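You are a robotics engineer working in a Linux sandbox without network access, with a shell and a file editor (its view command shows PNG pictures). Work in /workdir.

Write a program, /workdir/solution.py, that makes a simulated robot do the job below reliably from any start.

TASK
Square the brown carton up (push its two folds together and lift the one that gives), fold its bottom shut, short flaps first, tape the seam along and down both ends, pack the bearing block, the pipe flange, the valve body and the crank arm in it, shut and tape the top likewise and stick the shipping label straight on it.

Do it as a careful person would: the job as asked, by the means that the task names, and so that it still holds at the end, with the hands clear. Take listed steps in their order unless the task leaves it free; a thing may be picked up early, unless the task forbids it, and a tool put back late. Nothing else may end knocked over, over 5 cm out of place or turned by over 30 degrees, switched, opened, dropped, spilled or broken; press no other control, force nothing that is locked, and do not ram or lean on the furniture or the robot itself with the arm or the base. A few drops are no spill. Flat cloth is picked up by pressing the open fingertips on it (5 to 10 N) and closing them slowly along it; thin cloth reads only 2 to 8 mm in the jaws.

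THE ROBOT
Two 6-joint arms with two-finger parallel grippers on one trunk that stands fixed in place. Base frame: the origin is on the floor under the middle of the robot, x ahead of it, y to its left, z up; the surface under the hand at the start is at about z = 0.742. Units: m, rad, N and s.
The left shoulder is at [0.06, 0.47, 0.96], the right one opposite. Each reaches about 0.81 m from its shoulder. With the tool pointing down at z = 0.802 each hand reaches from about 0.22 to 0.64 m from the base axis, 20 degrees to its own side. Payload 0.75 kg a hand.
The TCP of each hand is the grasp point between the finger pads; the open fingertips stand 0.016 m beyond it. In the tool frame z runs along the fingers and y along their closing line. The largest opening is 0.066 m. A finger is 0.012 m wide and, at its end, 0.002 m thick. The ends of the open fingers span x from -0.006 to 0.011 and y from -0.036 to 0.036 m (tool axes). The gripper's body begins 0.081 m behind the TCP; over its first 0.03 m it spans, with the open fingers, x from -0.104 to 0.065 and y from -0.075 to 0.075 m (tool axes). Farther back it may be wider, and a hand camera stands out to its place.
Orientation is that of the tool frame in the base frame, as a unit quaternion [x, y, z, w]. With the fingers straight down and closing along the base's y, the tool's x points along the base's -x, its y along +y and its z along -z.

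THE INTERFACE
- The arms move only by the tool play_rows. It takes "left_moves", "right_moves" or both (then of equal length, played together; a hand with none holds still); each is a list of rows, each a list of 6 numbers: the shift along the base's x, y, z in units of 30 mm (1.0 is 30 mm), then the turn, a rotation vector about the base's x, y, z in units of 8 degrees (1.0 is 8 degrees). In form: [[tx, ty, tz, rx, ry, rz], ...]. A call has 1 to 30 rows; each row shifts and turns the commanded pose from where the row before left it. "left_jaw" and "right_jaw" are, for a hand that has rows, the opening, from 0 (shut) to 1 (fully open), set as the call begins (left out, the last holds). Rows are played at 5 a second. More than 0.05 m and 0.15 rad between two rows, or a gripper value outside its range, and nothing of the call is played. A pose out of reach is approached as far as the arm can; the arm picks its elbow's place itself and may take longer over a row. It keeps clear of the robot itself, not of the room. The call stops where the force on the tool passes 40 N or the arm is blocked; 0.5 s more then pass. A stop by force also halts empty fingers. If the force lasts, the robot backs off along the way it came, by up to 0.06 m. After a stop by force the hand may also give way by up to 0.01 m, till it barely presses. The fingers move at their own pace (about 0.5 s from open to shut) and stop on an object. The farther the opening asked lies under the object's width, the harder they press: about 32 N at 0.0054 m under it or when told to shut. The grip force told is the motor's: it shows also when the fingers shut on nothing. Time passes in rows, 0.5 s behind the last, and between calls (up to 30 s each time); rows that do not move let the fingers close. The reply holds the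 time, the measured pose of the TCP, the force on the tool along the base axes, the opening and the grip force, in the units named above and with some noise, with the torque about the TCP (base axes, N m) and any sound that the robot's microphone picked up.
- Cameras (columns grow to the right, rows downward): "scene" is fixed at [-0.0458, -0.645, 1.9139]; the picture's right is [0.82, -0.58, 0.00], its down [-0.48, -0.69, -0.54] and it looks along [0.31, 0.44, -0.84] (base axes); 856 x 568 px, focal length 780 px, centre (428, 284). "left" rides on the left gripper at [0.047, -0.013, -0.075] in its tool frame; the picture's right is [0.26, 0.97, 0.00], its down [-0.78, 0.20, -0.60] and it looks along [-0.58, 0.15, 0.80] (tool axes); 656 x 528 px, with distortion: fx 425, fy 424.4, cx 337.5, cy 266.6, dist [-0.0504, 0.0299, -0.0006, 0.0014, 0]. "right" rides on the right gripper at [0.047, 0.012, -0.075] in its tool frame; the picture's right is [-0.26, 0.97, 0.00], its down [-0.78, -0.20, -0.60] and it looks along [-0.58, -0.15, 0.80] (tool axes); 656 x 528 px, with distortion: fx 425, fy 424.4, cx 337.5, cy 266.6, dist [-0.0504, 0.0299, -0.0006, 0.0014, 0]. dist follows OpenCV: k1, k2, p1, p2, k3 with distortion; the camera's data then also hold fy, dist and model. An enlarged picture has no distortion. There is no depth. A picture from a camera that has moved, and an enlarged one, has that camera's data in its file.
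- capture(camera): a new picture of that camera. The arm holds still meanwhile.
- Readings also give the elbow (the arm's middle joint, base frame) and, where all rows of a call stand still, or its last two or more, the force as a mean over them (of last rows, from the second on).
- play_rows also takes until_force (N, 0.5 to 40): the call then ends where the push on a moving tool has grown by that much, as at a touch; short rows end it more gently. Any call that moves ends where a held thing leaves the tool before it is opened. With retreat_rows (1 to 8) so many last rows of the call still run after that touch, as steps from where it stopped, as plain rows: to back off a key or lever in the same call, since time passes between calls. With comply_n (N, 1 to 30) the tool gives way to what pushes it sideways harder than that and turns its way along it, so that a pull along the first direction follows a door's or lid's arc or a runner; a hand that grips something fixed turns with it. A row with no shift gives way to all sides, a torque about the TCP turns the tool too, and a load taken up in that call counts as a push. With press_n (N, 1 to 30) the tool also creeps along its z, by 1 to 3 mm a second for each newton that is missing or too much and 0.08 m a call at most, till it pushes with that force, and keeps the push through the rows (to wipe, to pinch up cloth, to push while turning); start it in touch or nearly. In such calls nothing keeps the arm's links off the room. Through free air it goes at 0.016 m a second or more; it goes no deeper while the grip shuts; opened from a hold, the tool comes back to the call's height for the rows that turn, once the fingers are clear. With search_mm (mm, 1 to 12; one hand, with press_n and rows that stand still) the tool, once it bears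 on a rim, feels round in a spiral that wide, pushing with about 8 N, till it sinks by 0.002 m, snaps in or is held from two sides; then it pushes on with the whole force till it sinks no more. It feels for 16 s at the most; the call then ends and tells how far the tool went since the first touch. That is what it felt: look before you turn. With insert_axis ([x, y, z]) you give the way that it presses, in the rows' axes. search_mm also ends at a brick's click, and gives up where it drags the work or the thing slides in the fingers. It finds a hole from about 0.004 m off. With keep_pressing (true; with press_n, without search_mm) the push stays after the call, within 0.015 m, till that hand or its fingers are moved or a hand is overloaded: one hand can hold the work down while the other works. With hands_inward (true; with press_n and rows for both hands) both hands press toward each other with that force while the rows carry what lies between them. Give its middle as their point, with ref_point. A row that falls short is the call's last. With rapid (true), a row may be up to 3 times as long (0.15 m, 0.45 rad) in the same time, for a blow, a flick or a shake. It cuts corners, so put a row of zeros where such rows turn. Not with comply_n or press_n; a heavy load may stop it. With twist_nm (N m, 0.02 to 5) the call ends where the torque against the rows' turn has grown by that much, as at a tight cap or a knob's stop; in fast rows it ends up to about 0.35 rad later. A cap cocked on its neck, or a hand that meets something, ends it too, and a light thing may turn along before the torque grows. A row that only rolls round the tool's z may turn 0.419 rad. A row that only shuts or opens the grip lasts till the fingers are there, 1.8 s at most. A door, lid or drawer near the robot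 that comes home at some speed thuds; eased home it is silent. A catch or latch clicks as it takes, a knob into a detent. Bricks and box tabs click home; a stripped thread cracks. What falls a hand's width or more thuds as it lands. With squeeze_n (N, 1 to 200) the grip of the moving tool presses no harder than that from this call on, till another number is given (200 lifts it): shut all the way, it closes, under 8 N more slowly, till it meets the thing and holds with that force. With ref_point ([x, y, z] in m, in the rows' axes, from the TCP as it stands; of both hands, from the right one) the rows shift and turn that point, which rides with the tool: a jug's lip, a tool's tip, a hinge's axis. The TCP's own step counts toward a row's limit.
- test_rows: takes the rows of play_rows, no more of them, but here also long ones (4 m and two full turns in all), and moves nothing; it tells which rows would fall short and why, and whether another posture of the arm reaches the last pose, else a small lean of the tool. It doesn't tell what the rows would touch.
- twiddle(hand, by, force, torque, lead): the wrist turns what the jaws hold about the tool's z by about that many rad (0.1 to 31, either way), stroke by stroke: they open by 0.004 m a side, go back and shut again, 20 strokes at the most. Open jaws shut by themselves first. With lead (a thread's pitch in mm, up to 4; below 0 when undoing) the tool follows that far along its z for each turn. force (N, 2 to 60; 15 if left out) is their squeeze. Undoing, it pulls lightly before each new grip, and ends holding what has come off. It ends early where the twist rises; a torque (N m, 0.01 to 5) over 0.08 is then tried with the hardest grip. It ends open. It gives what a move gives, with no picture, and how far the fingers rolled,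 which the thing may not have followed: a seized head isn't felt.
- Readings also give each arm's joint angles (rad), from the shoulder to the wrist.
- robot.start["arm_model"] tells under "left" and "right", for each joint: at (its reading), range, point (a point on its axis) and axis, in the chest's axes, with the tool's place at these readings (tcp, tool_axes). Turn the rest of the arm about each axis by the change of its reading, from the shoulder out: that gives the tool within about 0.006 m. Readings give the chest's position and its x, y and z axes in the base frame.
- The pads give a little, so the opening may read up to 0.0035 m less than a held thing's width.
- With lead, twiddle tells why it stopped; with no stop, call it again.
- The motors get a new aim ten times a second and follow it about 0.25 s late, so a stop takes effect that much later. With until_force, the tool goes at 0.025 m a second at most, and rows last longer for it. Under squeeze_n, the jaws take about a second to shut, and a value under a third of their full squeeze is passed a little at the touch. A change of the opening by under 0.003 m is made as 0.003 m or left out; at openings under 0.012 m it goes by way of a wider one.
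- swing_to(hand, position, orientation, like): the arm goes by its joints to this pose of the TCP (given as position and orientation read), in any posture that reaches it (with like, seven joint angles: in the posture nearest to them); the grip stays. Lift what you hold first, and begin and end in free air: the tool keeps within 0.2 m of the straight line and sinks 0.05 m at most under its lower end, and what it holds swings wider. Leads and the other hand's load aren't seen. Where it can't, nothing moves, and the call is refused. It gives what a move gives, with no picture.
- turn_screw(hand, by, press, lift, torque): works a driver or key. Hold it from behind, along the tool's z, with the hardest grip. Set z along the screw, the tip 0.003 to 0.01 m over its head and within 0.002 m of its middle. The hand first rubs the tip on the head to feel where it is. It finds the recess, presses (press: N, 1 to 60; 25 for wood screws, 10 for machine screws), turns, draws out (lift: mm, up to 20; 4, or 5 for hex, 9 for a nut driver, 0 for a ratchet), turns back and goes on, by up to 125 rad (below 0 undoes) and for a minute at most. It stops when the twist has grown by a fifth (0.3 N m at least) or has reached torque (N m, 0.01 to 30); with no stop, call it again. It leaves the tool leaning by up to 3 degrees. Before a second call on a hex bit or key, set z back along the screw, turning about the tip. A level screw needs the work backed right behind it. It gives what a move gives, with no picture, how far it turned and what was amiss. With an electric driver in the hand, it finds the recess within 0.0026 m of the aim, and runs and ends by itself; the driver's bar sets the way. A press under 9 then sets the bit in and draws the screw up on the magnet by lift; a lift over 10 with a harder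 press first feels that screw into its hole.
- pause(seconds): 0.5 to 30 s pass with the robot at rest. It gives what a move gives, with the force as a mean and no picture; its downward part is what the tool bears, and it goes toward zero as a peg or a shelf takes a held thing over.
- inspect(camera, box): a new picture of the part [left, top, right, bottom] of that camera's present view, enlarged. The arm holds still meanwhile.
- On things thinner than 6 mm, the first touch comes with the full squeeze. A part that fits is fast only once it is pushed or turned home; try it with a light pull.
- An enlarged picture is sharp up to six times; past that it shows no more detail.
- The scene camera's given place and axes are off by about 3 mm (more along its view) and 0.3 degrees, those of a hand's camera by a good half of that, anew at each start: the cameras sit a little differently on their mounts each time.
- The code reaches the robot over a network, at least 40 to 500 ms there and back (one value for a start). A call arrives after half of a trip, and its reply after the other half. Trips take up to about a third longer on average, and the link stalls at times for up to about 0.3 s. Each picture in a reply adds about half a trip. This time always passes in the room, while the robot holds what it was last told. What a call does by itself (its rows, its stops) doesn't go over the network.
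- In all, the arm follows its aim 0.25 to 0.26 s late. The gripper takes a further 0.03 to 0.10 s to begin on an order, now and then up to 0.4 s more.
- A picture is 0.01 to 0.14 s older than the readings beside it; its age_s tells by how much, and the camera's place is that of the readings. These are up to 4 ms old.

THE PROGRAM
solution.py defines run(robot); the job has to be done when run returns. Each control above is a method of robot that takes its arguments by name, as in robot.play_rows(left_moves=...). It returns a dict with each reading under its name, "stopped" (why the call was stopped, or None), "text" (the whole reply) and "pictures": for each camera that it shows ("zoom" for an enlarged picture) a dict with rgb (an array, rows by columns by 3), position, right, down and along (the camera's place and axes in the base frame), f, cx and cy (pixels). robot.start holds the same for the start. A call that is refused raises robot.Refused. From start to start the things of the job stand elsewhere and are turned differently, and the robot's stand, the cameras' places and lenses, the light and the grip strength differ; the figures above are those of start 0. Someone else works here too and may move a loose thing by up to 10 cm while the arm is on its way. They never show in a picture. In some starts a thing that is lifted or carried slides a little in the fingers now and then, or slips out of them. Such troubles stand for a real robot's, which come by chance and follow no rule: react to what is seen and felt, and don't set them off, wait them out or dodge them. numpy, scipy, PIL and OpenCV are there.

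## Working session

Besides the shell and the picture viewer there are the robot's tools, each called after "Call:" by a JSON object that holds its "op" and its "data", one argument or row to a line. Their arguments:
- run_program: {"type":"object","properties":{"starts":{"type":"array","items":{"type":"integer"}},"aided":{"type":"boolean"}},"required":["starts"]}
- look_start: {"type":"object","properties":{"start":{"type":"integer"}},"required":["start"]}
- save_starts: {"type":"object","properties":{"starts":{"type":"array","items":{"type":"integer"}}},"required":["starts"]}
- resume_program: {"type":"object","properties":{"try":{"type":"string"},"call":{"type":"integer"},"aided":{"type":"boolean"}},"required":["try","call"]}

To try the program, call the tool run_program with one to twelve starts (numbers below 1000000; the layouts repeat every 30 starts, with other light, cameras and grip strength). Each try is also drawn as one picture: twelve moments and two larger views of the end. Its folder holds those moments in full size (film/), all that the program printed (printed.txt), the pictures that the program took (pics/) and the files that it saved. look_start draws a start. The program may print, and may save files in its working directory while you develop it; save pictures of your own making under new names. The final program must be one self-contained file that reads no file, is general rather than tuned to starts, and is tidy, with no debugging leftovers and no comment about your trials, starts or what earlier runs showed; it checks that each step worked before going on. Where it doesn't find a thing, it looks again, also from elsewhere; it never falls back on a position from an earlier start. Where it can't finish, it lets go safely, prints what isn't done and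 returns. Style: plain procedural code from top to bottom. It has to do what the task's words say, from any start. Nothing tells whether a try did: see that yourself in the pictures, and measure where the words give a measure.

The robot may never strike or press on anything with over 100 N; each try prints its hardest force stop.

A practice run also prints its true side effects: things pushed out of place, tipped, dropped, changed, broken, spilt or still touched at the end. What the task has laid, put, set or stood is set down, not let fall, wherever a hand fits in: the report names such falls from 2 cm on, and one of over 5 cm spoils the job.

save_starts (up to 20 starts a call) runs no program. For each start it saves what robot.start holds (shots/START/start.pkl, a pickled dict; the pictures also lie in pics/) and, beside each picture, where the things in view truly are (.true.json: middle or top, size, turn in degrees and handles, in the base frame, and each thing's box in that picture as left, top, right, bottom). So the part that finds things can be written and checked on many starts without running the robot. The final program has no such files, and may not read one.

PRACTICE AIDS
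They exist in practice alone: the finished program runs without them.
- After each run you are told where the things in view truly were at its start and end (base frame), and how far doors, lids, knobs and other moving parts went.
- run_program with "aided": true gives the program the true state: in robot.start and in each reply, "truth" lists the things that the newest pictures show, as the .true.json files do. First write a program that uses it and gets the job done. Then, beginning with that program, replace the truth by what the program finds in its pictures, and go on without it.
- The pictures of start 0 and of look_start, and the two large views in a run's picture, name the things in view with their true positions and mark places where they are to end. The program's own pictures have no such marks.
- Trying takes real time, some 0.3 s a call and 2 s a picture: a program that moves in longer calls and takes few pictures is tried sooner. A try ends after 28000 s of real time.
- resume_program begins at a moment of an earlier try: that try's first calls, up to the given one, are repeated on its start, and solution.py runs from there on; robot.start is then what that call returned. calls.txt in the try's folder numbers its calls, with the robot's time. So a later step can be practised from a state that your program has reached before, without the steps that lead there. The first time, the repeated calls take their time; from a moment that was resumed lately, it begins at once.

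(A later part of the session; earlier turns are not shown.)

```bash
cd /workdir; sed -n '1,/== saved short1/p' runs/113_start85/log.txt | cut -c1-135
```

```text
short plan 0.4194 [-29.0468, 1.3549, 94.4244, 0.0046, -6.587, 91.843, -11.4907, -12.0946, 88.5347, -1.2947, -9.6168, 86.5974] [-0.0145,
above [0.445, 0.007, 0.868] 153.0 90 lw=90
start [0.445, 0.007, 0.868] 153.0 90 lw=90
bear 0 L 0.0 0.0 0.0 | -0.8 1.1 -1.5 R 0.0 0.0 0.0 | -1.9 -0.2 1.0 [0.447, 0.006, 0.868] 153.0 90 lw=89
bear 1 L 0.1 0.1 -0.2 | -1.0 1.6 -1.1 R -0.8 -0.1 0.2 | -4.5 3.1 0.1 [0.447, 0.005, 0.869] 152.0 90 lbf=8 lw=89
bear 2 L 0.1 0.3 -0.3 | 0.1 1.6 -0.7 R -1.8 0.2 0.0 | -5.4 3.2 -1.2 [0.447, 0.005, 0.87] 153.0 90 lbf=17 lw=88
bear 3 L 0.3 0.5 -0.4 | 0.8 1.7 -0.2 R -2.9 0.4 -0.6 | -0.1 -1.5 1.2 [0.447, 0.005, 0.871] 153.0 90 lbf=33 lw=88
bear 4 L 0.8 0.6 -0.4 | 0.8 1.8 -0.1 R -3.8 0.5 -1.3 | -0.3 0.5 1.2 [0.446, 0.005, 0.871] 153.0 90 lbf=44 lw=88
bear 5 L 0.7 0.9 -0.3 | 0.4 1.5 -0.4 R -3.8 0.6 -2.0 | 5.5 -5.0 2.2 [0.446, 0.006, 0.868] 153.0 90 lbf=59 lw=89
bear 6 L 0.4 1.4 -0.3 | -0.6 -0.1 0.0 R -2.8 -0.1 -2.1 | 3.8 -3.1 0.6 [0.446, 0.006, 0.868] 152.0 90 lbf=67 lw=89
bear 7 L -0.2 1.7 -0.2 | -0.8 -0.1 0.1 R -1.8 -0.6 -2.2 | 3.7 -3.0 -0.4 [0.446, 0.006, 0.868] 152.0 90 lbf=77 lw=89
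bear 8 L -0.8 2.0 -0.2 | -1.2 -0.2 0.1 R -0.8 -1.0 -2.3 | 2.9 -2.6 0.1 [0.447, 0.006, 0.868] 152.0 90 lbf=87 lw=89
bear 9 L -1.5 2.3 -0.1 | -1.5 -0.4 0.1 R 0.2 -1.6 -2.7 | -1.3 2.6 3.1 [0.452, 0.001, 0.868] 151.0 90 lbf=100 lw=89
bear 0 L 0.3 -0.1 0.0 | -1.8 0.9 -0.6 R -0.3 0.2 -2.2 | 0.4 -0.3 6.0 [0.452, 0.001, 0.868] 152.0 90 lbf=85 lw=88
bear 1 L 0.4 -0.2 0.0 | -1.8 1.6 -0.9 R -0.5 0.2 -0.9 | 2.3 -2.9 3.1 [0.452, 0.001, 0.868] 152.0 90 lbf=65 lw=87
bear 2 L 0.0 0.0 0.0 | -1.9 1.8 -1.1 R 0.0 0.0 0.0 | 2.1 -1.9 1.7 [0.452, 0.002, 0.868] 152.0 90 lbf=51 lw=87
creased [0.452, 0.002, 0.868] 152.0 90 lbf=51 lw=87
bear 0 L 0.0 0.0 0.0 | 1.0 0.1 -1.6 R 0.0 0.0 0.0 | -2.3 0.6 1.2 [0.45, 0.003, 0.868] 152.0 90 lbf=51 lw=87
bear 1 L 0.8 -0.5 -0.5 | 2.8 0.1 -0.1 R -1.0 0.1 0.4 | -1.3 0.6 0.7 [0.45, 0.002, 0.868] 152.0 90 lbf=51 lw=87 rbf=7
bear 2 L 1.8 -0.9 -1.0 | 4.0 2.2 0.7 R -1.7 0.3 0.5 | -0.6 1.9 0.7 [0.449, 0.001, 0.868] 152.0 90 lbf=51 lw=87 rbf=19
bear 3 L 2.5 -0.9 -1.5 | 2.1 2.2 1.4 R -1.9 0.7 0.6 | -1.3 1.6 0.2 [0.45, 0.001, 0.868] 152.0 90 lbf=51 lw=87 rbf=32
bear 4 L 2.8 -0.6 -1.9 | 0.2 -0.5 1.5 R -2.2 0.9 0.7 | -1.3 1.7 -0.0 [0.452, 0.003, 0.868] 151.0 90 lbf=51 lw=88 rbf=45
bear 5 L 2.8 -0.6 -2.6 | 1.0 -0.8 0.7 R -2.4 1.1 0.6 | -0.4 1.9 -1.1 [0.452, 0.003, 0.868] 151.0 90 lbf=51 lw=88 rbf=56
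bear 6 L 2.7 -0.7 -3.3 | -0.5 -1.5 0.2 R -1.9 1.3 0.3 | -0.5 0.4 -3.3 [0.453, 0.003, 0.868] 151.0 90 lbf=51 lw=88 rbf=68
bear 7 L 2.1 -0.6 -3.5 | -1.3 -1.3 0.4 R -1.3 1.1 -0.4 | -0.5 0.1 -3.4 [0.453, 0.004, 0.868] 151.0 90 lbf=51 lw=88 rbf=79
bear 8 L 1.3 -0.4 -3.5 | -0.9 -1.4 -0.6 R -0.7 1.0 -1.1 | -0.8 -0.9 -3.7 [0.453, 0.004, 0.868] 151.0 90 lbf=51 lw=88 rbf=89
bear 9 L 0.7 -0.3 -3.6 | -0.6 -0.6 -1.0 R -0.3 0.6 -1.8 | -0.8 -1.0 -3.8 [0.453, 0.004, 0.868] 151.0 90 lbf=51 lw=88 rbf=100
bear 0 L 0.4 -0.2 -2.5 | -1.9 -1.0 4.4 R -0.3 0.2 0.0 | -0.3 -2.4 -3.6 [0.452, 0.005, 0.868] 151.0 90 lbf=51 lw=88 rbf=86
bear 1 L 0.5 -0.2 -0.9 | -1.3 -0.4 1.6 R -0.4 0.2 0.0 | -0.1 -2.4 -3.7 [0.452, 0.005, 0.868] 151.0 90 lbf=51 lw=88 rbf=64
bear 2 L 0.0 0.0 0.0 | -1.2 -0.1 1.9 R -0.0 0.0 0.0 | 0.8 -1.3 -3.6 [0.452, 0.005, 0.868] 151.0 90 lbf=51 lw=88 rbf=51
creased [0.452, 0.005, 0.868] 151.0 90 lbf=51 lw=88 rbf=51
bear 0 L 0.0 0.0 0.0 | 1.7 1.6 -0.1 R 0.0 0.0 0.0 | -1.3 0.7 -1.1 [0.452, 0.005, 0.868] 151.0 90 lbf=51 lw=88 rbf=51
bear 1 L 0.1 0.3 0.0 | 0.4 0.3 0.0 R -0.2 0.0 -0.2 | -1.7 0.4 0.6 [0.452, 0.005, 0.868] 151.0 90 lbf=51 lw=88 rbf=51
bear 2 L 0.1 0.3 0.0 | 0.6 0.6 -0.2 R -0.5 -0.1 -0.0 | -0.5 1.5 0.0 [0.452, 0.005, 0.868] 151.0 90 lbf=51 lw=88 rbf=51
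bear 3 L 0.2 0.4 -0.0 | -0.5 1.1 -0.0 R -0.5 0.1 -0.1 | -0.9 0.3 -0.3 [0.452, 0.005, 0.868] 151.0 90 lbf=51 lw=88 rbf=51
bear 4 L -0.0 0.7 0.0 | -1.6 -0.1 0.8 R -0.6 0.1 -0.1 | -0.0 0.2 0.0 [0.452, 0.005, 0.868] 151.0 90 lbf=51 lw=88 rbf=51
bear 5 L 0.3 0.6 -0.6 | 0.4 -0.3 0.1 R -1.1 0.5 -1.0 | 0.9 0.2 -0.2 [0.452, 0.005, 0.868] 151.0 90 lbf=55 lw=88 rbf=56
bear 6 L 0.7 0.3 -2.1 | 0.5 0.6 0.7 R -1.2 0.7 -2.2 | 1.8 0.4 0.9 [0.452, 0.004, 0.868] 151.0 90 lbf=67 lw=88 rbf=69
bear 7 L 0.6 0.5 -3.4 | 0.8 1.0 1.4 R -0.6 0.9 -3.3 | 3.1 0.5 1.8 [0.452, 0.004, 0.868] 151.0 90 lbf=78 lw=88 rbf=82
bear 8 L -0.0 1.1 -4.3 | 0.7 -0.1 0.4 R 0.5 0.9 -4.2 | 1.6 0.0 -0.6 [0.452, 0.005, 0.868] 151.0 90 lbf=84 lw=88 rbf=91
bear 9 L -1.0 1.6 -5.4 | 0.9 -0.5 0.3 R 1.9 0.6 -6.4 | 1.0 -0.0 0.4 [0.452, 0.005, 0.868] 151.0 90 lbf=96 lw=88 rbf=101
bear 10 L -1.9 2.0 -5.2 | 1.3 -0.8 -0.5 R 3.1 0.1 -6.1 | -0.5 1.3 -1.5 [0.452, 0.005, 0.868] 151.0 90 lbf=103 lw=88 rbf=111
bear 11 L -2.6 2.2 -4.8 | 1.9 -0.8 -0.9 R 4.2 -0.2 -5.9 | -2.5 2.0 -0.2 [0.452, 0.005, 0.868] 151.0 90 lbf=116 lw=88 rbf=122
bear 12 L -3.1 2.2 -4.3 | 2.3 -0.6 -1.0 R 4.7 -0.5 -5.1 | -4.0 3.0 1.1 [0.452, 0.005, 0.868] 151.0 90 lbf=130 lw=88 rbf=134
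bear 13 L -3.3 2.2 -3.6 | 2.5 -0.0 -1.5 R 4.8 -0.8 -3.8 | -5.0 4.2 0.3 [0.452, 0.004, 0.868] 151.0 90 lbf=142 lw=88 rbf=145
bear 14 L -2.9 2.0 -4.0 | 2.4 0.6 -0.5 R 4.2 -0.6 -3.7 | -5.2 4.4 0.3 [0.452, 0.004, 0.868] 151.0 90 lbf=142 lw=88 rbf=145
bear 15 L -2.6 1.8 -4.2 | 2.5 0.8 -0.2 R 3.6 -0.4 -3.5 | -5.3 4.4 0.3 [0.452, 0.004, 0.868] 151.0 90 lbf=142 lw=88 rbf=146
bear 16 L -2.3 1.8 -4.3 | 2.1 1.2 -0.0 R 2.9 -0.2 -3.4 | -5.2 4.5 0.2 [0.452, 0.004, 0.868] 151.0 90 lbf=142 lw=88 rbf=145
bent [0.452, 0.004, 0.868] 151.0 90 lbf=142 lw=88 rbf=145
bent [[[-2.2989, 1.7823, -4.2835], [2.0847, 1.1535, -0.0207]], [[2.9234, -0.154, -3.3913], [-5.1598, 4.5281, 0.2094]]]
bear 0 L -2.2 1.2 -3.6 | 3.8 -0.5 8.4 R 2.3 -1.2 -3.7 | -6.2 9.8 6.5 [0.452, 0.003, 0.868] 150.0 90 lbf=136 lw=88 rbf=141
bear 1 L -0.7 0.4 -2.5 | 0.6 -0.1 4.1 R 0.7 -0.4 -2.5 | -3.5 6.7 4.9 [0.452, 0.004, 0.868] 150.0 90 lbf=114 lw=88 rbf=117
bear 2 L 0.0 0.0 -0.6 | 0.6 -0.1 1.0 R -0.0 0.0 -0.5 | -1.0 3.6 0.9 [0.452, 0.004, 0.868] 150.0 90 lbf=86 lw=88 rbf=91
bear 3 L 0.0 -0.0 0.0 | 0.0 0.1 -0.6 R 0.0 0.0 0.0 | -2.5 4.3 -0.9 [0.452, 0.004, 0.868] 150.0 90 lbf=86 lw=88 rbf=89
free [0.452, 0.004, 0.868] 150.0 90 lbf=86 lw=88 rbf=89
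shares [0.86, 0.83, 0.82, 0.78]
carton is bottom up [0.4129, -0.0609] [60.5, 87.9, 1.3, 88.1, 1.0, 86.0] 0.86
== saved short1 call 243 t 445.0
```

```bash
cd /workdir; cat src/square.py; grep -n "climb(" src/*.py | cut -c1-110
```

```text
from label import *

# ---------------------------------------------------------------- squaring up

FOLD_LIMIT = 135 * DEG
# Tilt, bearing of the fingers and bearing of their closing line, as the left hand turns out of the rising wall's way.
LEFT_TURNS = vec((25, 31, -14), (24, 45, 30), (19, 80, 65), (12, 90, 90)) * DEG


def wedge_point(grip):
    """The end of the outer finger's pad, with the jaws open: the wedge that takes a fold at its hinge line."""
    return vec(0.004, SIDE[grip["hand"]] * (-1 if grip["rolled"] else 1) * JAW / 2, 0.016)


def wedge(S, grip):
    return at(inv(grip["frame"]), at(tool(S, grip["hand"]), wedge_point(grip)))


def wedge_pose(grip, u, z, tilt, towards, closing, out=0.0):
    R = grip["frame"][:3, :3] @ ry(-SIDE[grip["hand"]] * out) @ leaning(tilt, towards, closing + (0.0 if grip["rolled"] else np.pi))
    return pose(at(grip["frame"], (u, grip["v"], z)) - R @ wedge_point(grip), R)


def upper_fold(left, fold):
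    """Where the fold that gives lies, for the other one at u = left."""
    return vec(left + LENGTH + WIDTH * np.cos(fold), BOARD + WIDTH * np.sin(fold))


def turn_poses(grip, u):
    return [wedge_pose(grip, u - back, 0.001, *turn) for turn, back in zip(LEFT_TURNS, (0, 0.002, 0.004, 0.004))]


def stop_pose(grip, u, z, fold):
    """The left hand as a stop at the lower fold, leaning away as far as the rising wall needs."""
    return wedge_pose(grip, u, z, *LEFT_TURNS[-1], max(0.0, fold - (42 if grip["rolled"] else 54) * DEG))


def lifting_pose(grip, u, z, fold=0.0):
    return wedge_pose(grip, u, z, 18 * DEG, np.pi, 0.0, max(0.0, fold - 60 * DEG) / 4)


def squaring_grips(frame):
    """Where along its fold each hand takes it, and the way round that suits its arm best."""
    grips = []
    for hand, v in (("left", np.clip(0.15 * frame[0, 0], -0.03, 0.03)), ("right", -0.03)):
        ways = [{"hand": hand, "frame": frame, "v": v, "rolled": rolled} for rolled in (False, True)]
        for grip in ways:
            if hand == "left":
                grip["poses"] = turn_poses(grip, -0.117) + [stop_pose(grip, u, 0.01, a * DEG) for u, a in ((-0.09, 55), (-0.06, 70), (-0.03, 84))]
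            else:
                grip["poses"] = [lifting_pose(grip, *upper_fold(u, a * DEG), a * DEG) for u, a in ((-0.11, 0), (-0.02, 84), (-0.02, 135))]
        grips.append(max(ways, key=lambda grip: ease(hand, grip["poses"])[0]))
    return grips


def squeeze_folds(S, low, high, fold, force, down=0.0):
    """Set both hands to push along the line between the two folds."""
    along = low["frame"][:3, :3] @ unit(np.insert(upper_fold(0, fold), 1, high["v"] - low["v"]))
    force = min(force, strongest_push(S, "right", along))
    S["push"] = {"left": min(0.7 * force, strongest_push(S, "left", along) * 0.8) * along * vec(1, 1, 0) - down * EZ, "right": -force * along}


def spare(S, low, high, fold):
    """By how much the wedges stand farther apart than the folds would at this angle."""
    span = np.linalg.norm(wedge(S, high) - wedge(S, low))
    return span - np.hypot(np.linalg.norm(upper_fold(0, fold) - (0, BOARD)), high["v"] - low["v"])


def slide_onto_fold(S, high, start, end, level):
    """Bring the right wedge in level, putting its height right on the way."""
    S["push"]["right"] = np.zeros(3)
    go(S, "right", lifting_pose(high, start, level), step=0.008)
    for u in np.arange(start - 0.005, end, -0.005):
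        go(S, "right", lifting_pose(high, u, level), step=0.005)
        note("glide", wedge(S, high) * 1000, level * 1000)
        S["bias"]["right"][2] += np.clip(0.55 * (level - wedge(S, high)[2]), -0.003, 0.003)


def break_open(S, low, high, mat):
    """Push the flat carton's folds together at their hinge lines and lift the right one. Returns whether it gave."""
    for height in (0.0092, 0.0078, 0.0106, 0.0092):
        stop = wedge(S, low)[0]
        slide_onto_fold(S, high, min(stop + 0.412, 0.292), stop + 0.366, mat + height)
        u, _, z = wedge(S, high)
        squeeze_folds(S, low, high, FLAT_FOLD, 18.0, 9.0)
        move(S, turn_poses(low, stop)[0], [lifting_pose(high, u, z)] * 3)
        before = spare(S, low, high, FLAT_FOLD)
        move(S, turn_poses(low, stop)[0], lifting_pose(high, u - 0.002, z + 0.028), step=0.004)
        shrunk = before - spare(S, low, high, FLAT_FOLD)
        note("lifted", height, S["push"]["right"], wedge(S, low) * 1000, wedge(S, high) * 1000, before * 1000, shrunk * 1000)
        peek(S, "lifted")
        if abs(before) < 0.008 and 0.001 < shrunk < 0.005:
            return True
        squeeze_folds(S, low, high, FLAT_FOLD, 3.0, 9.0)
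        move(S, turn_poses(low, stop)[0], lifting_pose(high, u, z), step=0.005)
        if abs(before) > 0.008 or shrunk > 0.005:
            break
    return False


def raise_walls(S, low, high, fold):
    """Go on pushing the folds together till the walls stand upright, shoving the carton clear of the left side's things."""
    stop = wedge(S, low)[0]
    over = wedge(S, high)[2] - upper_fold(0, fold)[1]

    def lifted(angle, shift=0.0):
        return lifting_pose(high, *upper_fold(stop + 0.005 + shift, angle) + (0, over), angle)

    before = spare(S, low, high, fold)
    squeeze_folds(S, low, high, 38 * DEG, 6.0, 4.0)
    move(S, stop_pose(low, stop, 0.001, 0.0), [lifted(a) for a in np.linspace(fold, 38 * DEG, 4)[1:]], step=0.006)
    note("38", wedge(S, low) * 1000, wedge(S, high) * 1000, before, spare(S, low, high, 38 * DEG))
    peek(S, "38")
    if abs(spare(S, low, high, 38 * DEG) - before) > 0.009:
        squeeze_folds(S, low, high, fold, 3.0, 4.0)
        move(S, stop_pose(low, stop, 0.001, 0.0), lifted(fold), step=0.008)
        return False
    squeeze_folds(S, low, high, 84 * DEG, 4.0)
    steps = [(a * DEG, 0.095 * (a - 38) / 46) for a in np.linspace(38, 84, 7)[1:]]
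    move(S, [stop_pose(low, stop + shift, 0.007, a) for a, shift in steps], [lifted(a, shift) for a, shift in steps], step=0.008)
    note("84", wedge(S, low) * 1000, wedge(S, high) * 1000)
    peek(S, "84")
    return True


def overbend(S, low, high):
    """The right wedge alone takes the creases as far as they go, since they spring back, and lets them return."""
    turn, corner, left = high["frame"][:3, :3], wedge(S, high), wedge(S, low)[0] + 0.008
    fold = np.arccos(np.clip((corner[0] - left - LENGTH) / WIDTH, -1, 1))
    over = corner[2] - upper_fold(left, fold)[1]

    def sweep(start, end, press, drive):
        radial = turn @ vec(np.cos(end), 0, np.sin(end))
        S["push"]["right"] = -press * radial + drive * np.cross(radial, turn[:, 1])
        go(S, "right", [lifting_pose(high, *upper_fold(left, a) + (0, over), a) for a in np.linspace(start, end, 5)[1:]], step=0.008)
        note("sweep", end / DEG, wedge(S, high) * 1000, S["reply"]["right_contact_force"])

    sweep(fold, 90 * DEG, 12.0, 1.5)
    S["push"]["left"] = np.zeros(3)
    go(S, "left", [shifted(S["aim"]["left"], k * turn @ vec(-0.04, 0, 0.07)) for k in (1, 3)])
    peek(S, "off")
    sweep(90 * DEG, 102 * DEG, 8.0, 1.5)
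    sweep(102 * DEG, 116 * DEG, 1.0, 1.5)
    peek(S, "116")
    sweep(116 * DEG, FOLD_LIMIT, 0.0, 3.0)
    peek(S, "135")
    rest(S, 30)
    peek(S, "135")
    sweep(FOLD_LIMIT, 95 * DEG, 0.0, 0.0)
    go(S, "right", [shifted(S["aim"]["right"], turn @ vec(0.06, 0, up)) for up in (0.002, 0.06)], step=0.012)
    peek(S, "free")


def push_square(S, T, fold):
    """One go at squaring the carton that lies at T with its walls at this angle."""
    low, high = squaring_grips(T @ pose((0, 0, -BOARD)))
    flat = fold < 8 * DEG
    left, corner = turn_poses(low, -LENGTH / 2 - 0.007)[0 if flat else -1], upper_fold(-LENGTH / 2, fold)
    right, up = lifting_pose(high, corner[0] + 0.032, 0.0 if flat else corner[1]), 0.10 * EZ
    travel(S, [shifted(left, up)] + low["poses"][0 if flat else 3:], [shifted(right, up)] + high["poses"], jaws={"left": JAW, "right": JAW})
    move(S, [shifted(left, 0.02 * EZ), shifted(left, 0.01 * EZ)], [shifted(right, 0.02 * EZ), shifted(right, 0.01 * EZ)], step=0.02)
    settle(S, "left")
    S["push"]["left"] = -9 * EZ
    go(S, "left", left, step=0.004)
    if flat:
        feel(S, "right", -EZ, 0.024)
        note("mat", wedge(S, high) * 1000)
        if not break_open(S, low, high, wedge(S, high)[2]):
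            return
        fold = 12.5 * DEG
        squeeze_folds(S, low, high, fold, 10.0, 6.0)
        move(S, turn_poses(low, wedge(S, low)[0])[1:], S["aim"]["right"], turn=0.1)
        peek(S, "spun")
    else:
        slide_onto_fold(S, high, corner[0] + 0.032, wedge(S, low)[0] + corner[0] + LENGTH / 2, corner[1] - 0.002)
    if raise_walls(S, low, high, fold):
        overbend(S, low, high)


def lying_box(x, fold, shift=0.0):
    """The lying carton whose front wall has this place, shifted along its length."""
    return carton_state("lying", *at(lying(*x), (shift + WIDTH / 2 * np.cos(fold), 0, 0))[:2], x[2], fold)


def front_place(box):
    return vec(*front_frame(box)[:2, 3], box["place"][2])


def squaring_ratings(S, x):
    """How well the flat carton lies there for squaring: on the mat, within both arms' reach and with room for the hands."""
    low, high = squaring_grips(lying(*x) @ pose((0, 0, -BOARD)))
    things, stop = obstacles(S), at(lying(*x), (-LENGTH / 2 - 0.007, low["v"], 0))
    return [ease("left", low["poses"])[0] / 0.55, ease("right", high["poses"])[0] / 0.7,
            *(MAT_SIZE / 2 - abs(stop[:2] - S["mat"])) / 0.012, (0.075 - abs(x[0] - S["mat"][0])) / 0.04,
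            min(room_for(T, things, JAW) for T in (low["poses"][0], low["poses"][2], stop_pose(low, -0.117, 0.001, 0.0))) / 0.014,
            room_for(lifting_pose(high, 0.285, 0.0), things, JAW) / 0.010, clearance(flat_model(x)[0][1], things) / 0.012]


def drag_flat(S, start, goal):
    """Press on the flat carton with both hands and slide it over the mat."""
    frames, steps = [blend(lying(*start), lying(*goal), s) for s in np.linspace(0, 1, 6)], {}
    for hand, u, z in (("left", -0.05, 0.005), ("right", 0.105, 0.008)):
        grips = [tip_pose(vec(u, 0, z), leaning(20 * DEG, (1 - SIDE[hand]) * np.pi / 2 + SIDE[hand] * aside * DEG, closing * DEG))
                 for aside in (30, 60, 0) for closing in (90, -90, 60, -120, 120, -60)]
        grip = best_of(grips, lambda grip: (SIDE[hand] * (0.0275 - at(grip, HAND_HULL)[:, 0])).min() / 0.01,
                       lambda grip: ease(hand, [F @ grip for F in frames[::5]])[0] / 0.5, lambda grip: min(room_over_bench(S, F @ grip) for F in frames[::5]) / 0.015)[0]
        pull = 1.2 * unit(at(frames[-1] @ grip, TIP) - at(frames[0] @ grip, TIP))
        steps[hand] = [(shifted(frames[0] @ grip, 0.015 * EZ), np.zeros(3))] + [(F @ grip, (k > 0) * pull - 5 * EZ) for k, F in enumerate(frames)] + [(frames[-1] @ grip, -2 * EZ)]
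    come_to_flaps(S, steps, {hand: 0.0 for hand in HANDS}, 0.08)
    bear_along(S, {hand: steps[hand][1:] for hand in HANDS}, most=2.5)
    withdraw(S, *HANDS)


def square_up(S):
    """Square the carton, after sliding it to where the hands have room, till its walls stay near upright."""
    box, drags = S["box"], 0
    for _ in range(9):
        x, flat = front_place(box), box["fold"] < 8 * DEG
        note("ratings", np.round(squaring_ratings(S, x), 2))
        if flat and drags < 3 and min(squaring_ratings(S, x)) < 0.65:
            starts = [x] + [vec(ahead, aside, yaw * DEG) for ahead in S["mat"][0] + vec(-0.02, 0.02) for aside in (-0.03, 0.0, 0.03) for yaw in (-5, 5, 15)]
            goal, score = climb(starts, (0.012, 0.012, 0.05), lambda place: squaring_ratings(S, place), rounds=70)
            note("drag", goal, score, np.round(squaring_ratings(S, goal), 2))
            if min(squaring_ratings(S, goal)) > min(squaring_ratings(S, x)) + 0.2:
                attempt(S, drag_flat, x, goal)
                box, drags = find_carton(S, lying_box(goal, FLAT_FOLD), box, fold_spread=0.01), drags + 1
                peek(S, "dragged")
                continue
        if attempt(S, push_square, lying(*x), FLAT_FOLD if flat else box["fold"]):
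            withdraw(S, *HANDS)
        box = find_carton(S, *(lying_box(x, fold * DEG, shift) for fold, shift in ((86, 0.095), (2, 0), (18, 0), (35, 0.04), (60, 0.08))), fold_spread=0.25)
        peek(S, "squared")
        if box["fold"] > 76 * DEG:
            return
    raise Trouble("the carton doesn't stay square")
src/flaps.py:104:    x, score = climb(starts, [0.06, 0.06, 0.12] * 4 + [0.006, 0.002], gripping,
src/flaps.py:171:    x, score = climb(starts, (0, 0, 0.08, 0.08, 0.15, 0.002, 0.003),
src/flaps.py:224:    x, score = climb(starts, [0.06, 0.06, 0.12] * 2, lambda x: [ease(hand, poses(x)[hand])[0]
src/motion.py:233:def climb(starts, spread, *ratings, rounds=260):
src/parts.py:46:    x, score = climb(starts, (0.15 * (facets == 0), 0.08, 0.004, 0.003, 0.08, 0.05, 0.05), in_
src/seam.py:23:    x, score = climb(starts, (0.1, 0.2, 0.2, 0.02), facing, lambda x: ease(hand, [viewing(x)])[
src/square.py:222:            goal, score = climb(starts, (0.012, 0.012, 0.05), lambda place: squaring_ratings
```

```bash
cd /workdir; sed -n 76,160p src/things.py; cat src/parts.py src/label.py
```

```text
        if total[i, j] > best[0]:
            best = (total[i, j], vec(xs[i], ys[j], yaw))
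    return best[1], best[0]


def fit_thing(S, views, name, place, z=TABLE_Z):
    """A thing's frame fitted from a first guess, and the share of its lines that agrees."""
    def model(x):
        return [(SHAPES[name]["colour"], at(thing_frame(*x, z), SHAPES[name]["lines"]))]

    x, _, counts = fit_outlines(S, model, place, (0.01, 0.01, 0.2), views, (9, 6, 4, 3), 4)
    show_fit(views, model(x))
    return thing_frame(*x, z), counts[:, 1].sum() / max(counts[:, 0].sum(), 25)


def overhead(hand, target, distance, swing=0.0):
    """A pose from which the hand's camera looks down on the target, as steeply as the arm's reach allows."""
    bearing = bearing_of(target - shoulder(hand))
    poses = (viewing_pose(hand, target, distance, leaning(tilt * DEG, bearing, bearing + swing + np.pi / 2)) for tilt in range(-15, 40, 5))
    return best_of(poses, lambda T: ease(hand, [T])[0] / 0.4)[0]


def spot(S, view, name, middle, span, z=TABLE_Z):
    """The frame of a thing that this view shows within a span of the middle, or None."""
    xs, ys = (np.arange(c - span, c + span, 0.002) for c in middle[:2])
    place, score = search_thing(view, name, z, xs, ys)
    frame, share = fit_thing(S, [view], name, place, z) if score > 0.5 else (None, 0.0)
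    note("spot", name, place, score, share)
    if score + share < 1.35:
        return None
    return frame @ pose(R=rz(np.pi)) if name == "label" and frame[0, 0] < 0 else frame


def remember(S, name, frame):
    S["things"][name], S["solids"][name] = frame, at(frame, SHAPES[name]["solids"])


def scan(S, names):
    """Look over the bench from one place after another till all these things are seen; returns those that weren't."""
    names = list(names)
    for x, y, swing in ((0.42, 0.37, 0), (0.30, 0.28, 25), (0.32, 0.50, 0), (0.52, 0.28, -25), (0.52, 0.52, 0), (0.42, 0.40, 70), (0.36, 0.16, 0)):
        targets = {hand: vec(x, y * SIDE[hand], TABLE_Z) for hand in HANDS if any(SHAPES[name]["hand"] == hand for name in names)}
        if not targets:
            break
        travel(S, **{hand: overhead(hand, target, 0.42, SIDE[hand] * swing * DEG) for hand, target in targets.items()}, floor=1.0,
               jaws={hand: JAW for hand in targets})
        rest(S)
        views = {hand: look(S, hand) for hand in targets}
        for name in list(names):
            frame = spot(S, views[SHAPES[name]["hand"]], name, targets[SHAPES[name]["hand"]], 0.26)
            if frame is not None:
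                remember(S, name, frame)
                names.remove(name)
    return names


def find_thing(S, name, distance):
    """Look at a thing from close by; where it isn't at its place, search the bench for it."""
    hand = SHAPES[name]["hand"]
    for _ in range(3):
        if name in S["things"]:
            middle = S["things"][name][:3, 3] + 0.02 * EZ
            travel(S, **{hand: overhead(hand, middle, distance)}, floor=0.97, jaws={hand: JAW})
            rest(S)
            frame = spot(S, look(S, hand), name, middle, 0.14)
            if frame is not None:
                remember(S, name, frame)
                if np.linalg.norm(frame[:2, 3] - middle[:2]) < 0.04:
                    return frame
                continue
        if scan(S, [name]):
            break
    raise Trouble("the %s can't be found" % name)


def seen_below(S, name):
    """The frame of the thing under the hovering hand, or None where it has been moved away."""
    frame = S["things"][name]
    rest(S)
    seen, share = fit_thing(S, [look(S, SHAPES[name]["hand"])], name, vec(*frame[:2, 3], bearing_of(frame[:3, 0])))
    note("still there", name, share, gap(frame, seen))
    return seen if share > 0.25 and gap(frame, seen)[0] < 0.013 else None
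from flaps import *

# ---------------------------------------------------------------- packing

FLOOR_Z = MAT_Z + 2 * BOARD
# For each part: where the fingertips take it, its width there, the degrees between its pairs of faces (0 where it is round), and its quarter of the floor.
HOLDS = {"bearing block": (vec(0, -0.001, 0.011), 0.039, 90, vec(-1, -1)), "pipe flange": (vec(0, 0, 0.014), 0.029, 0, vec(1, 1)),
         "valve body": (vec(0, 0, 0.015), 0.036, 180, vec(-1, 1)), "crank arm": (vec(-0.0305, 0, 0.008), 0.029, 0, vec(1, -1))}


def floor_frame(box):
    """Frame on the carton's floor: x along it, away from the robot, and z up."""
    return pose((*box["place"][:2], FLOOR_Z), rz(box["place"][2] - np.pi / 2))


def packing_poses(name, box, x):
    """The tool in the part's frame and the part in the carton, for a twist and pitch of the grip and a place, turn and tilt."""
    twist, pitch, u, v, turn, *tilt = x
    grip = tip_pose(HOLDS[name][0], rz(twist) @ ry(pitch) @ axes(-EZ, EY))
    placed = pose((u, v, 0), rot((*tilt, 0)) @ rz(turn))
    return grip, floor_frame(box) @ shifted(placed, -EZ * at(placed, SHAPES[name]["solids"])[..., 2].min())


def plan_packing(S, name, box):
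    hand, (_, size, facets, quarter), solids = SHAPES[name]["hand"], HOLDS[name], SHAPES[name]["solids"]
    lying_at, carton = S["things"][name], box_solids(box)
    inside = np.concatenate([carton[np.ptp(carton[..., 2], axis=1) > 0.02]] + [S["solids"][other] for other in S["packed"]])
    beside = np.concatenate([obstacles(S, name), carton, ROBOT_BODY])

    def in_quarter(x):
        corners = at(inv(floor_frame(box)) @ packing_poses(name, box, x)[1], solids).reshape(-1, 3)[:, :2] * quarter
        return np.concatenate([(corners.min(0) + 0.003) / 0.006, (vec(LENGTH, WIDTH) / 2 - corners.max(0)) / 0.008,
                               [(26 * DEG - abs(x[1])) / 0.1, (16 * DEG - np.hypot(*x[5:])) / 0.07]])

    def within_reach(x):
        grip, placed = packing_poses(name, box, x)
        return [ease(hand, [lying_at @ grip])[0] / 0.5, ease(hand, [placed @ grip, shifted(placed @ grip, 0.11 * EZ)])[0] / 0.45]

    def room(x):
        grip, placed = packing_poses(name, box, x)
        return [room_for(placed @ grip, inside, size + 0.008) / 0.007, clearance(at(placed, solids), inside) / 0.007,
                room_for(lying_at @ grip, beside, size + 0.015) / 0.006, room_for(grip, solids, size + 0.008) / 0.005 + 0.5]

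    starts = [vec(twist, pitch, *(quarter * (0.046, 0.031)), turn, 0.15 * quarter[1], 0) for turn in (0, np.pi)
              for twist in np.arange(0, 360, facets or 30) * DEG for pitch in (0, -0.25, 0.25)]
    x, score = climb(starts, (0.15 * (facets == 0), 0.08, 0.004, 0.003, 0.08, 0.05, 0.05), in_quarter, within_reach, room)
    note("pack plan", name, score, x[:2] / DEG, x[2:4], x[4:] / DEG, in_quarter(x), within_reach(x), room(x))
    return packing_poses(name, box, x)


def take_part(S, name, grip):
    """Close the jaws on a part and lift it."""
    hand, size, T = SHAPES[name]["hand"], HOLDS[name][1], S["things"][name] @ grip
    travel(S, **{hand: shifted(T, -0.07 * T[:3, 2])}, floor=0.84, jaws={hand: size + 0.015})
    go(S, hand, shifted(T, -0.035 * T[:3, 2]), step=0.015)
    settle(S, hand)
    frame = seen_below(S, name)
    if frame is None:
        raise Trouble("the %s has been moved" % name)
    T = frame @ grip
    go(S, hand, T, step=0.012)
    settle(S, hand, tries=2)
    set_jaw(S, hand, 0.0, 5)
    S["taken"][hand] = (T, size)
    if holds(S, hand, size):
        S["load"][hand] = (TIP, 1.5)
        go(S, hand, shifted(T, 0.05 * EZ), step=0.012)
    note("lifted", lag(S, hand) * 1000, width(S, hand))
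    if not holds(S, hand, size):
        release(S, hand, size + 0.015)
        raise Trouble("the %s isn't in the jaws" % name)


def put_part(S, name, T):
    """Lower the held part into the carton till it stands, and let go."""
    hand, size = SHAPES[name]["hand"], HOLDS[name][1]
    above = eased(hand, shifted(T, 0.205 * EZ))
    travel(S, **{hand: above}, floor=0.97)
    settle(S, hand, within=0.004, tries=1)
    for height, step in ((0.11, 0.025), (0.045, 0.02), (0.010, 0.012)):
        go(S, hand, shifted(T, height * EZ), step=step)
        settle(S, hand, tries=2)
    feel(S, hand, -EZ, 0.02, step=0.003, behind=0.003)
    note("set down", (tool(S, hand)[:3, 3] - T[:3, 3]) * 1000, lag(S, hand) * 1000, width(S, hand))
    release(S, hand, size + 0.008)
    go(S, hand, shifted(T, 0.03 * EZ), step=0.01)
    go(S, hand, [shifted(T, 0.11 * EZ), above])


def move_part(S, name):
    hand = SHAPES[name]["hand"]
    travel(S, **{other_hand(hand): parked(other_hand(hand))}, floor=0.98)
    find_thing(S, name, 0.24)
    grip, placed = plan_packing(S, name, S["box"])
    take_part(S, name, grip)
    put_part(S, name, placed @ grip)


def seen_in_carton(S, name):
    """The frame of a part on the carton's floor, looked for from over the opening, or None."""
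    hand, floor = SHAPES[name]["hand"], floor_frame(S["box"])
    target, bearing = at(floor, (*HOLDS[name][3] * (0.03, 0.02), 0.02)), bearing_of(floor[:3, 3] - shoulder(hand))
    poses = [viewing_pose(hand, target, 0.33, leaning(tilt * DEG, bearing + towards * DEG, bearing + (90 + swing) * DEG))
             for tilt in (0, 10, 20, 30) for towards in range(0, 360, 45) for swing in (0, -30, 30, -60, 60)]
    for place in (vec(0, 0), HOLDS[name][3] * (0.04, 0.02), HOLDS[name][3] * (-0.04, -0.02)):
        T = best_of(poses, lambda T: 1.3 - np.linalg.norm(at(inv(floor) @ T, HAND_CAMERA)[:2] - place) / 0.08, lambda T: ease(hand, [T])[0] / 0.3)[0]
        travel(S, **{hand: T, other_hand(hand): parked(other_hand(hand))}, floor=0.96, jaws={hand: JAW})
        rest(S)
        note("over", at(inv(floor) @ T, HAND_CAMERA))
        frame = spot(S, look(S, hand), name, floor[:3, 3], 0.12, FLOOR_Z)
        if frame is not None:
            return frame
    return None


def pack(S, name):
    for _ in range(4):
        attempt(S, move_part, name)
        find_carton(S, S["box"], loose=UPPER_FLAPS)
        frame = seen_in_carton(S, name)
        if frame is not None:
            note("packed", name, at(inv(floor_frame(S["box"])), frame[:3, 3]) * 1000)
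            remember(S, name, frame)
            S["packed"].append(name)
            return
    raise Trouble("the %s isn't in the carton" % name)
from seam import *

# ---------------------------------------------------------------- the label

LABEL_SIZE, LABEL_TOP, LABEL_BITE, LABEL_PITCH = vec(0.114, 0.076), 0.075, 0.014, 20 * DEG
LABEL_FREE = LABEL_SIZE[0] - LABEL_BITE


def pinch_frame(flat, pitch=LABEL_PITCH):
    """Frame between the pads where they pinch a flat label's near end: x along the label, which slopes down there."""
    return flat @ pose((LABEL_BITE - LABEL_SIZE[0] / 2, 0, 0), ry(pitch))


def label_goal(box):
    """The label lies along the seam on the carton's left half."""
    return seam_frame(box) @ pose((0, -0.034, 0), rz(np.pi))


def hanging_label(bend):
    """The outline of the label in the frame of its pinch, as its own weight bends it."""
    angles = bend * (1 - np.linspace(0.9, 0.1, 5) ** 3)
    spine = np.vstack([-LABEL_BITE * EX, np.zeros(3), np.cumsum(np.column_stack([np.cos(angles), 0 * angles, -np.sin(angles)]), 0) * LABEL_FREE / 5])
    corners = np.vstack([spine - LABEL_SIZE[1] / 2 * EY, spine[::-1] + LABEL_SIZE[1] / 2 * EY])
    return np.stack([corners, np.roll(corners, -1, 0)], 1)


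def take_label(S, goal):
    """Pinch the end that stands out from the feeder and peel the label off. Returns the tool in the frame of the pinch."""
    flat = shifted(find_thing(S, "label", 0.28), LABEL_TOP * EZ)
    beside = np.concatenate([box_solids(S["box"]), ROBOT_BODY])
    grips = [tip_pose(np.zeros(3), rz(yaw * DEG) @ axes(EX, roll * EZ)) for yaw in (0, 10, 20, -10, 30) for roll in (1, -1)]
    (T, grip), score = best_of([(pinch_frame(flat, LABEL_PITCH + more * DEG) @ grip, grip) for more in (0, 8, 16, 24, 30) for grip in grips],
                               lambda way: ease("left", [way[0], pinch_frame(goal) @ way[1]])[0] / 0.6,
                               lambda way: min(room_for(way[0] @ pose(-back * EZ), beside, 0.036) for back in (0, 0.03)) / 0.006)
    note("label grip", score, T[:3, 2], grip[:3, 1])
    back = -flat[:3, 0]
    travel(S, left=shifted(T @ pose(-0.04 * EZ), 0.05 * EZ), floor=0.86, jaws={"left": 0.036})
    go(S, "left", T @ pose(-0.03 * EZ))
    settle(S, "left")
    go(S, "left", T, step=0.008)
    settle(S, "left", within=0.0012)
    peek(S, "open")
    set_jaw(S, "left", 0.0, 5)
    S["taken"]["left"] = (T, 0.0)
    go(S, "left", [shifted(T, 0.01 * EZ + 0.003 * back), shifted(T, 0.04 * EZ + 0.005 * back)], step=0.006)
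    go(S, "left", shifted(T, 0.14 * EZ), step=0.02)
    return grip


def fit_label(S, grip, goal):
    """Look at the hanging label with the other hand. Returns the tool in the frame of the pinch and the label's bend."""
    def model(x):
        return [("pale", at(tool(S, "left") @ inv(grip) @ pose(x[:3], rz(x[3])), hanging_label(x[4])))]

    target = at(tool(S, "left") @ inv(grip), 0.045 * EX)
    for swing in (0.0, 40 * DEG):
        travel(S, right=overhead("right", target, 0.28, swing), floor=goal[2, 3] + 0.16, jaws={"right": JAW})
        rest(S, 1.0)
        view = look(S, "right")
        fits = [fit_outlines(S, model, vec(0, 0, 0, yaw, 22 * DEG), (0.005, 0.005, 0.002, 0.15, 0.1), [view], (30, 20, 12, 8, 5, 4), 4) for yaw in (0, -0.25, 0.25)]
        x, _, counts = max(fits, key=lambda fit: fit[2][0, 1])
        note("label fit", x[:3] * 1000, x[3:] / DEG, counts)
        show_fit([view], model(x))
        if counts[0, 1] > max(0.5 * counts[0, 0], 30):
            return inv(pose((*x[:2], 0), rz(x[3]))) @ grip, x[4]
    raise Trouble("the label isn't in the jaws")


def lay_label(S, goal, grip, bend):
    """The hanging end tacks first; the hand draws back as it sinks, so that the label lies down without a fold."""
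    ahead, _, up = ry(LABEL_PITCH) @ hanging_label(bend)[6, 0]
    poses = [shifted(pinch_frame(goal) @ grip, height * EZ + (LABEL_FREE - ahead) * min(1.0, height / -up) ** 2 * goal[:3, 0])
             for height in (0.015 - up, *np.linspace(-up, 0.010, 7))]
    go(S, "left", poses[0], step=0.01)
    settle(S, "left", within=0.0012)
    go(S, "left", poses[1:], step=0.006)
    peek(S, "laid")


def let_go_of_label(S, goal):
    """The right fingertips hold the label down while the left ones draw out from under it."""
    poses = [goal @ tip_pose(np.zeros(3), leaning(tilt * DEG, towards * DEG, closing * DEG)) for tilt in (15, 25) for towards in (120, 150, 90) for closing in range(0, 360, 45)]
    T = best_of(poses, lambda T: ease("right", [T])[0] / 0.6, lambda T: room_for(T, at(S["aim"]["left"], hand_solids(0.02))) / 0.02)[0]
    travel(S, right=shifted(T, 0.05 * EZ), floor=goal[2, 3] + 0.05, jaws={"right": 0.0})
    go(S, "right", shifted(T, 0.01 * EZ))
    settle(S, "right")
    S["push"]["right"] = -6 * EZ
    go(S, "right", [T] * 3, step=0.003)
    release(S, "left", 0.008)
    start = S["aim"]["left"]
    go(S, "left", shifted(start, -0.026 * goal[:3, 0]), step=0.004)
    S["push"]["right"] = np.zeros(3)
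    move(S, [shifted(start, -0.04 * goal[:3, 0] + 0.02 * EZ), shifted(start, -0.05 * goal[:3, 0] + 0.12 * EZ)], shifted(T, 0.03 * EZ), step=0.015)
    travel(S, left=parked("left"), floor=0.95)


def press_label(S, goal):
    """Dab the label down all over with the two fingertips."""
    def spots(R):
        return [goal @ tip_pose(along * EX, R) for along in np.linspace(-0.05, 0.05, 8)]

    turns = [ry(tilt * DEG) @ axes(-EZ, sense * EY) for tilt in (0, -12, 12, -24) for sense in (1, -1)]
    hand, R = best_of([(hand, R) for R in turns for hand in ("right", "left")], lambda way: ease(way[0], [shifted(T, 0.012 * EZ) for T in spots(way[1])[::7]])[0] / 0.5)[0]
    note("dab", hand, R[:, 2])
    travel(S, **{hand: shifted(spots(R)[0], 0.04 * EZ), other_hand(hand): parked(other_hand(hand))}, floor=goal[2, 3] + 0.04)
    for way, opening in ((1, 0.0), (-1, 0.028), (1, 0.056)):
        go(S, hand, shifted(spots(R)[::way][0], 0.012 * EZ), jaw=opening)
        settle(S, hand)
        for T in spots(R)[::way]:
            S["push"][hand] = np.zeros(3)
            go(S, hand, [shifted(S["aim"][hand], (T[2, 3] + 0.010 - S["aim"][hand][2, 3]) * EZ)] * 2 + [shifted(T, 0.010 * EZ), shifted(T, 0.004 * EZ)])
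            S["push"][hand] = -7 * EZ
            go(S, hand, [T] * 2)
        S["push"][hand] = np.zeros(3)
        go(S, hand, shifted(T, 0.012 * EZ), step=0.004)
    go(S, hand, shifted(T, 0.06 * EZ), jaw=JAW)


def seen_label(S, goal):
    """How far the label on the carton lies from its goal: along, across and in turn; or None."""
    travel(S, right=overhead("right", goal[:3, 3], 0.26), left=parked("left"), floor=goal[2, 3] + 0.06, jaws={"right": JAW})
    rest(S)
    frame = spot(S, look(S, "right"), "label", goal[:3, 3], 0.08, goal[2, 3] - LABEL_TOP)
    if frame is None:
        return None
    return vec(*(inv(goal) @ frame)[:2, 3], wrap(2 * bearing_of((inv(goal) @ frame)[:3, 0])) / 2)


def fetch_label(S):
    grip = take_label(S, label_goal(S["box"]))
    goal = label_goal(find_carton(S, S["box"], hands=["right"]))
    travel(S, left=shifted(pinch_frame(goal) @ grip, 0.10 * EZ + 0.02 * goal[:3, 0]), floor=goal[2, 3] + 0.08)
    settle(S, "left")
    lay_label(S, goal, *fit_label(S, grip, goal))
    let_go_of_label(S, goal)
    press_label(S, goal)


def stick_label(S):
    for _ in range(3):
        attempt(S, fetch_label)
        off = seen_label(S, label_goal(find_carton(S, S["box"])))
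        note("label off", off)
        if off is not None:
            break
    if off is None or abs(off[2]) > 5 * DEG:
        raise Trouble("the label isn't straight on the carton")
```

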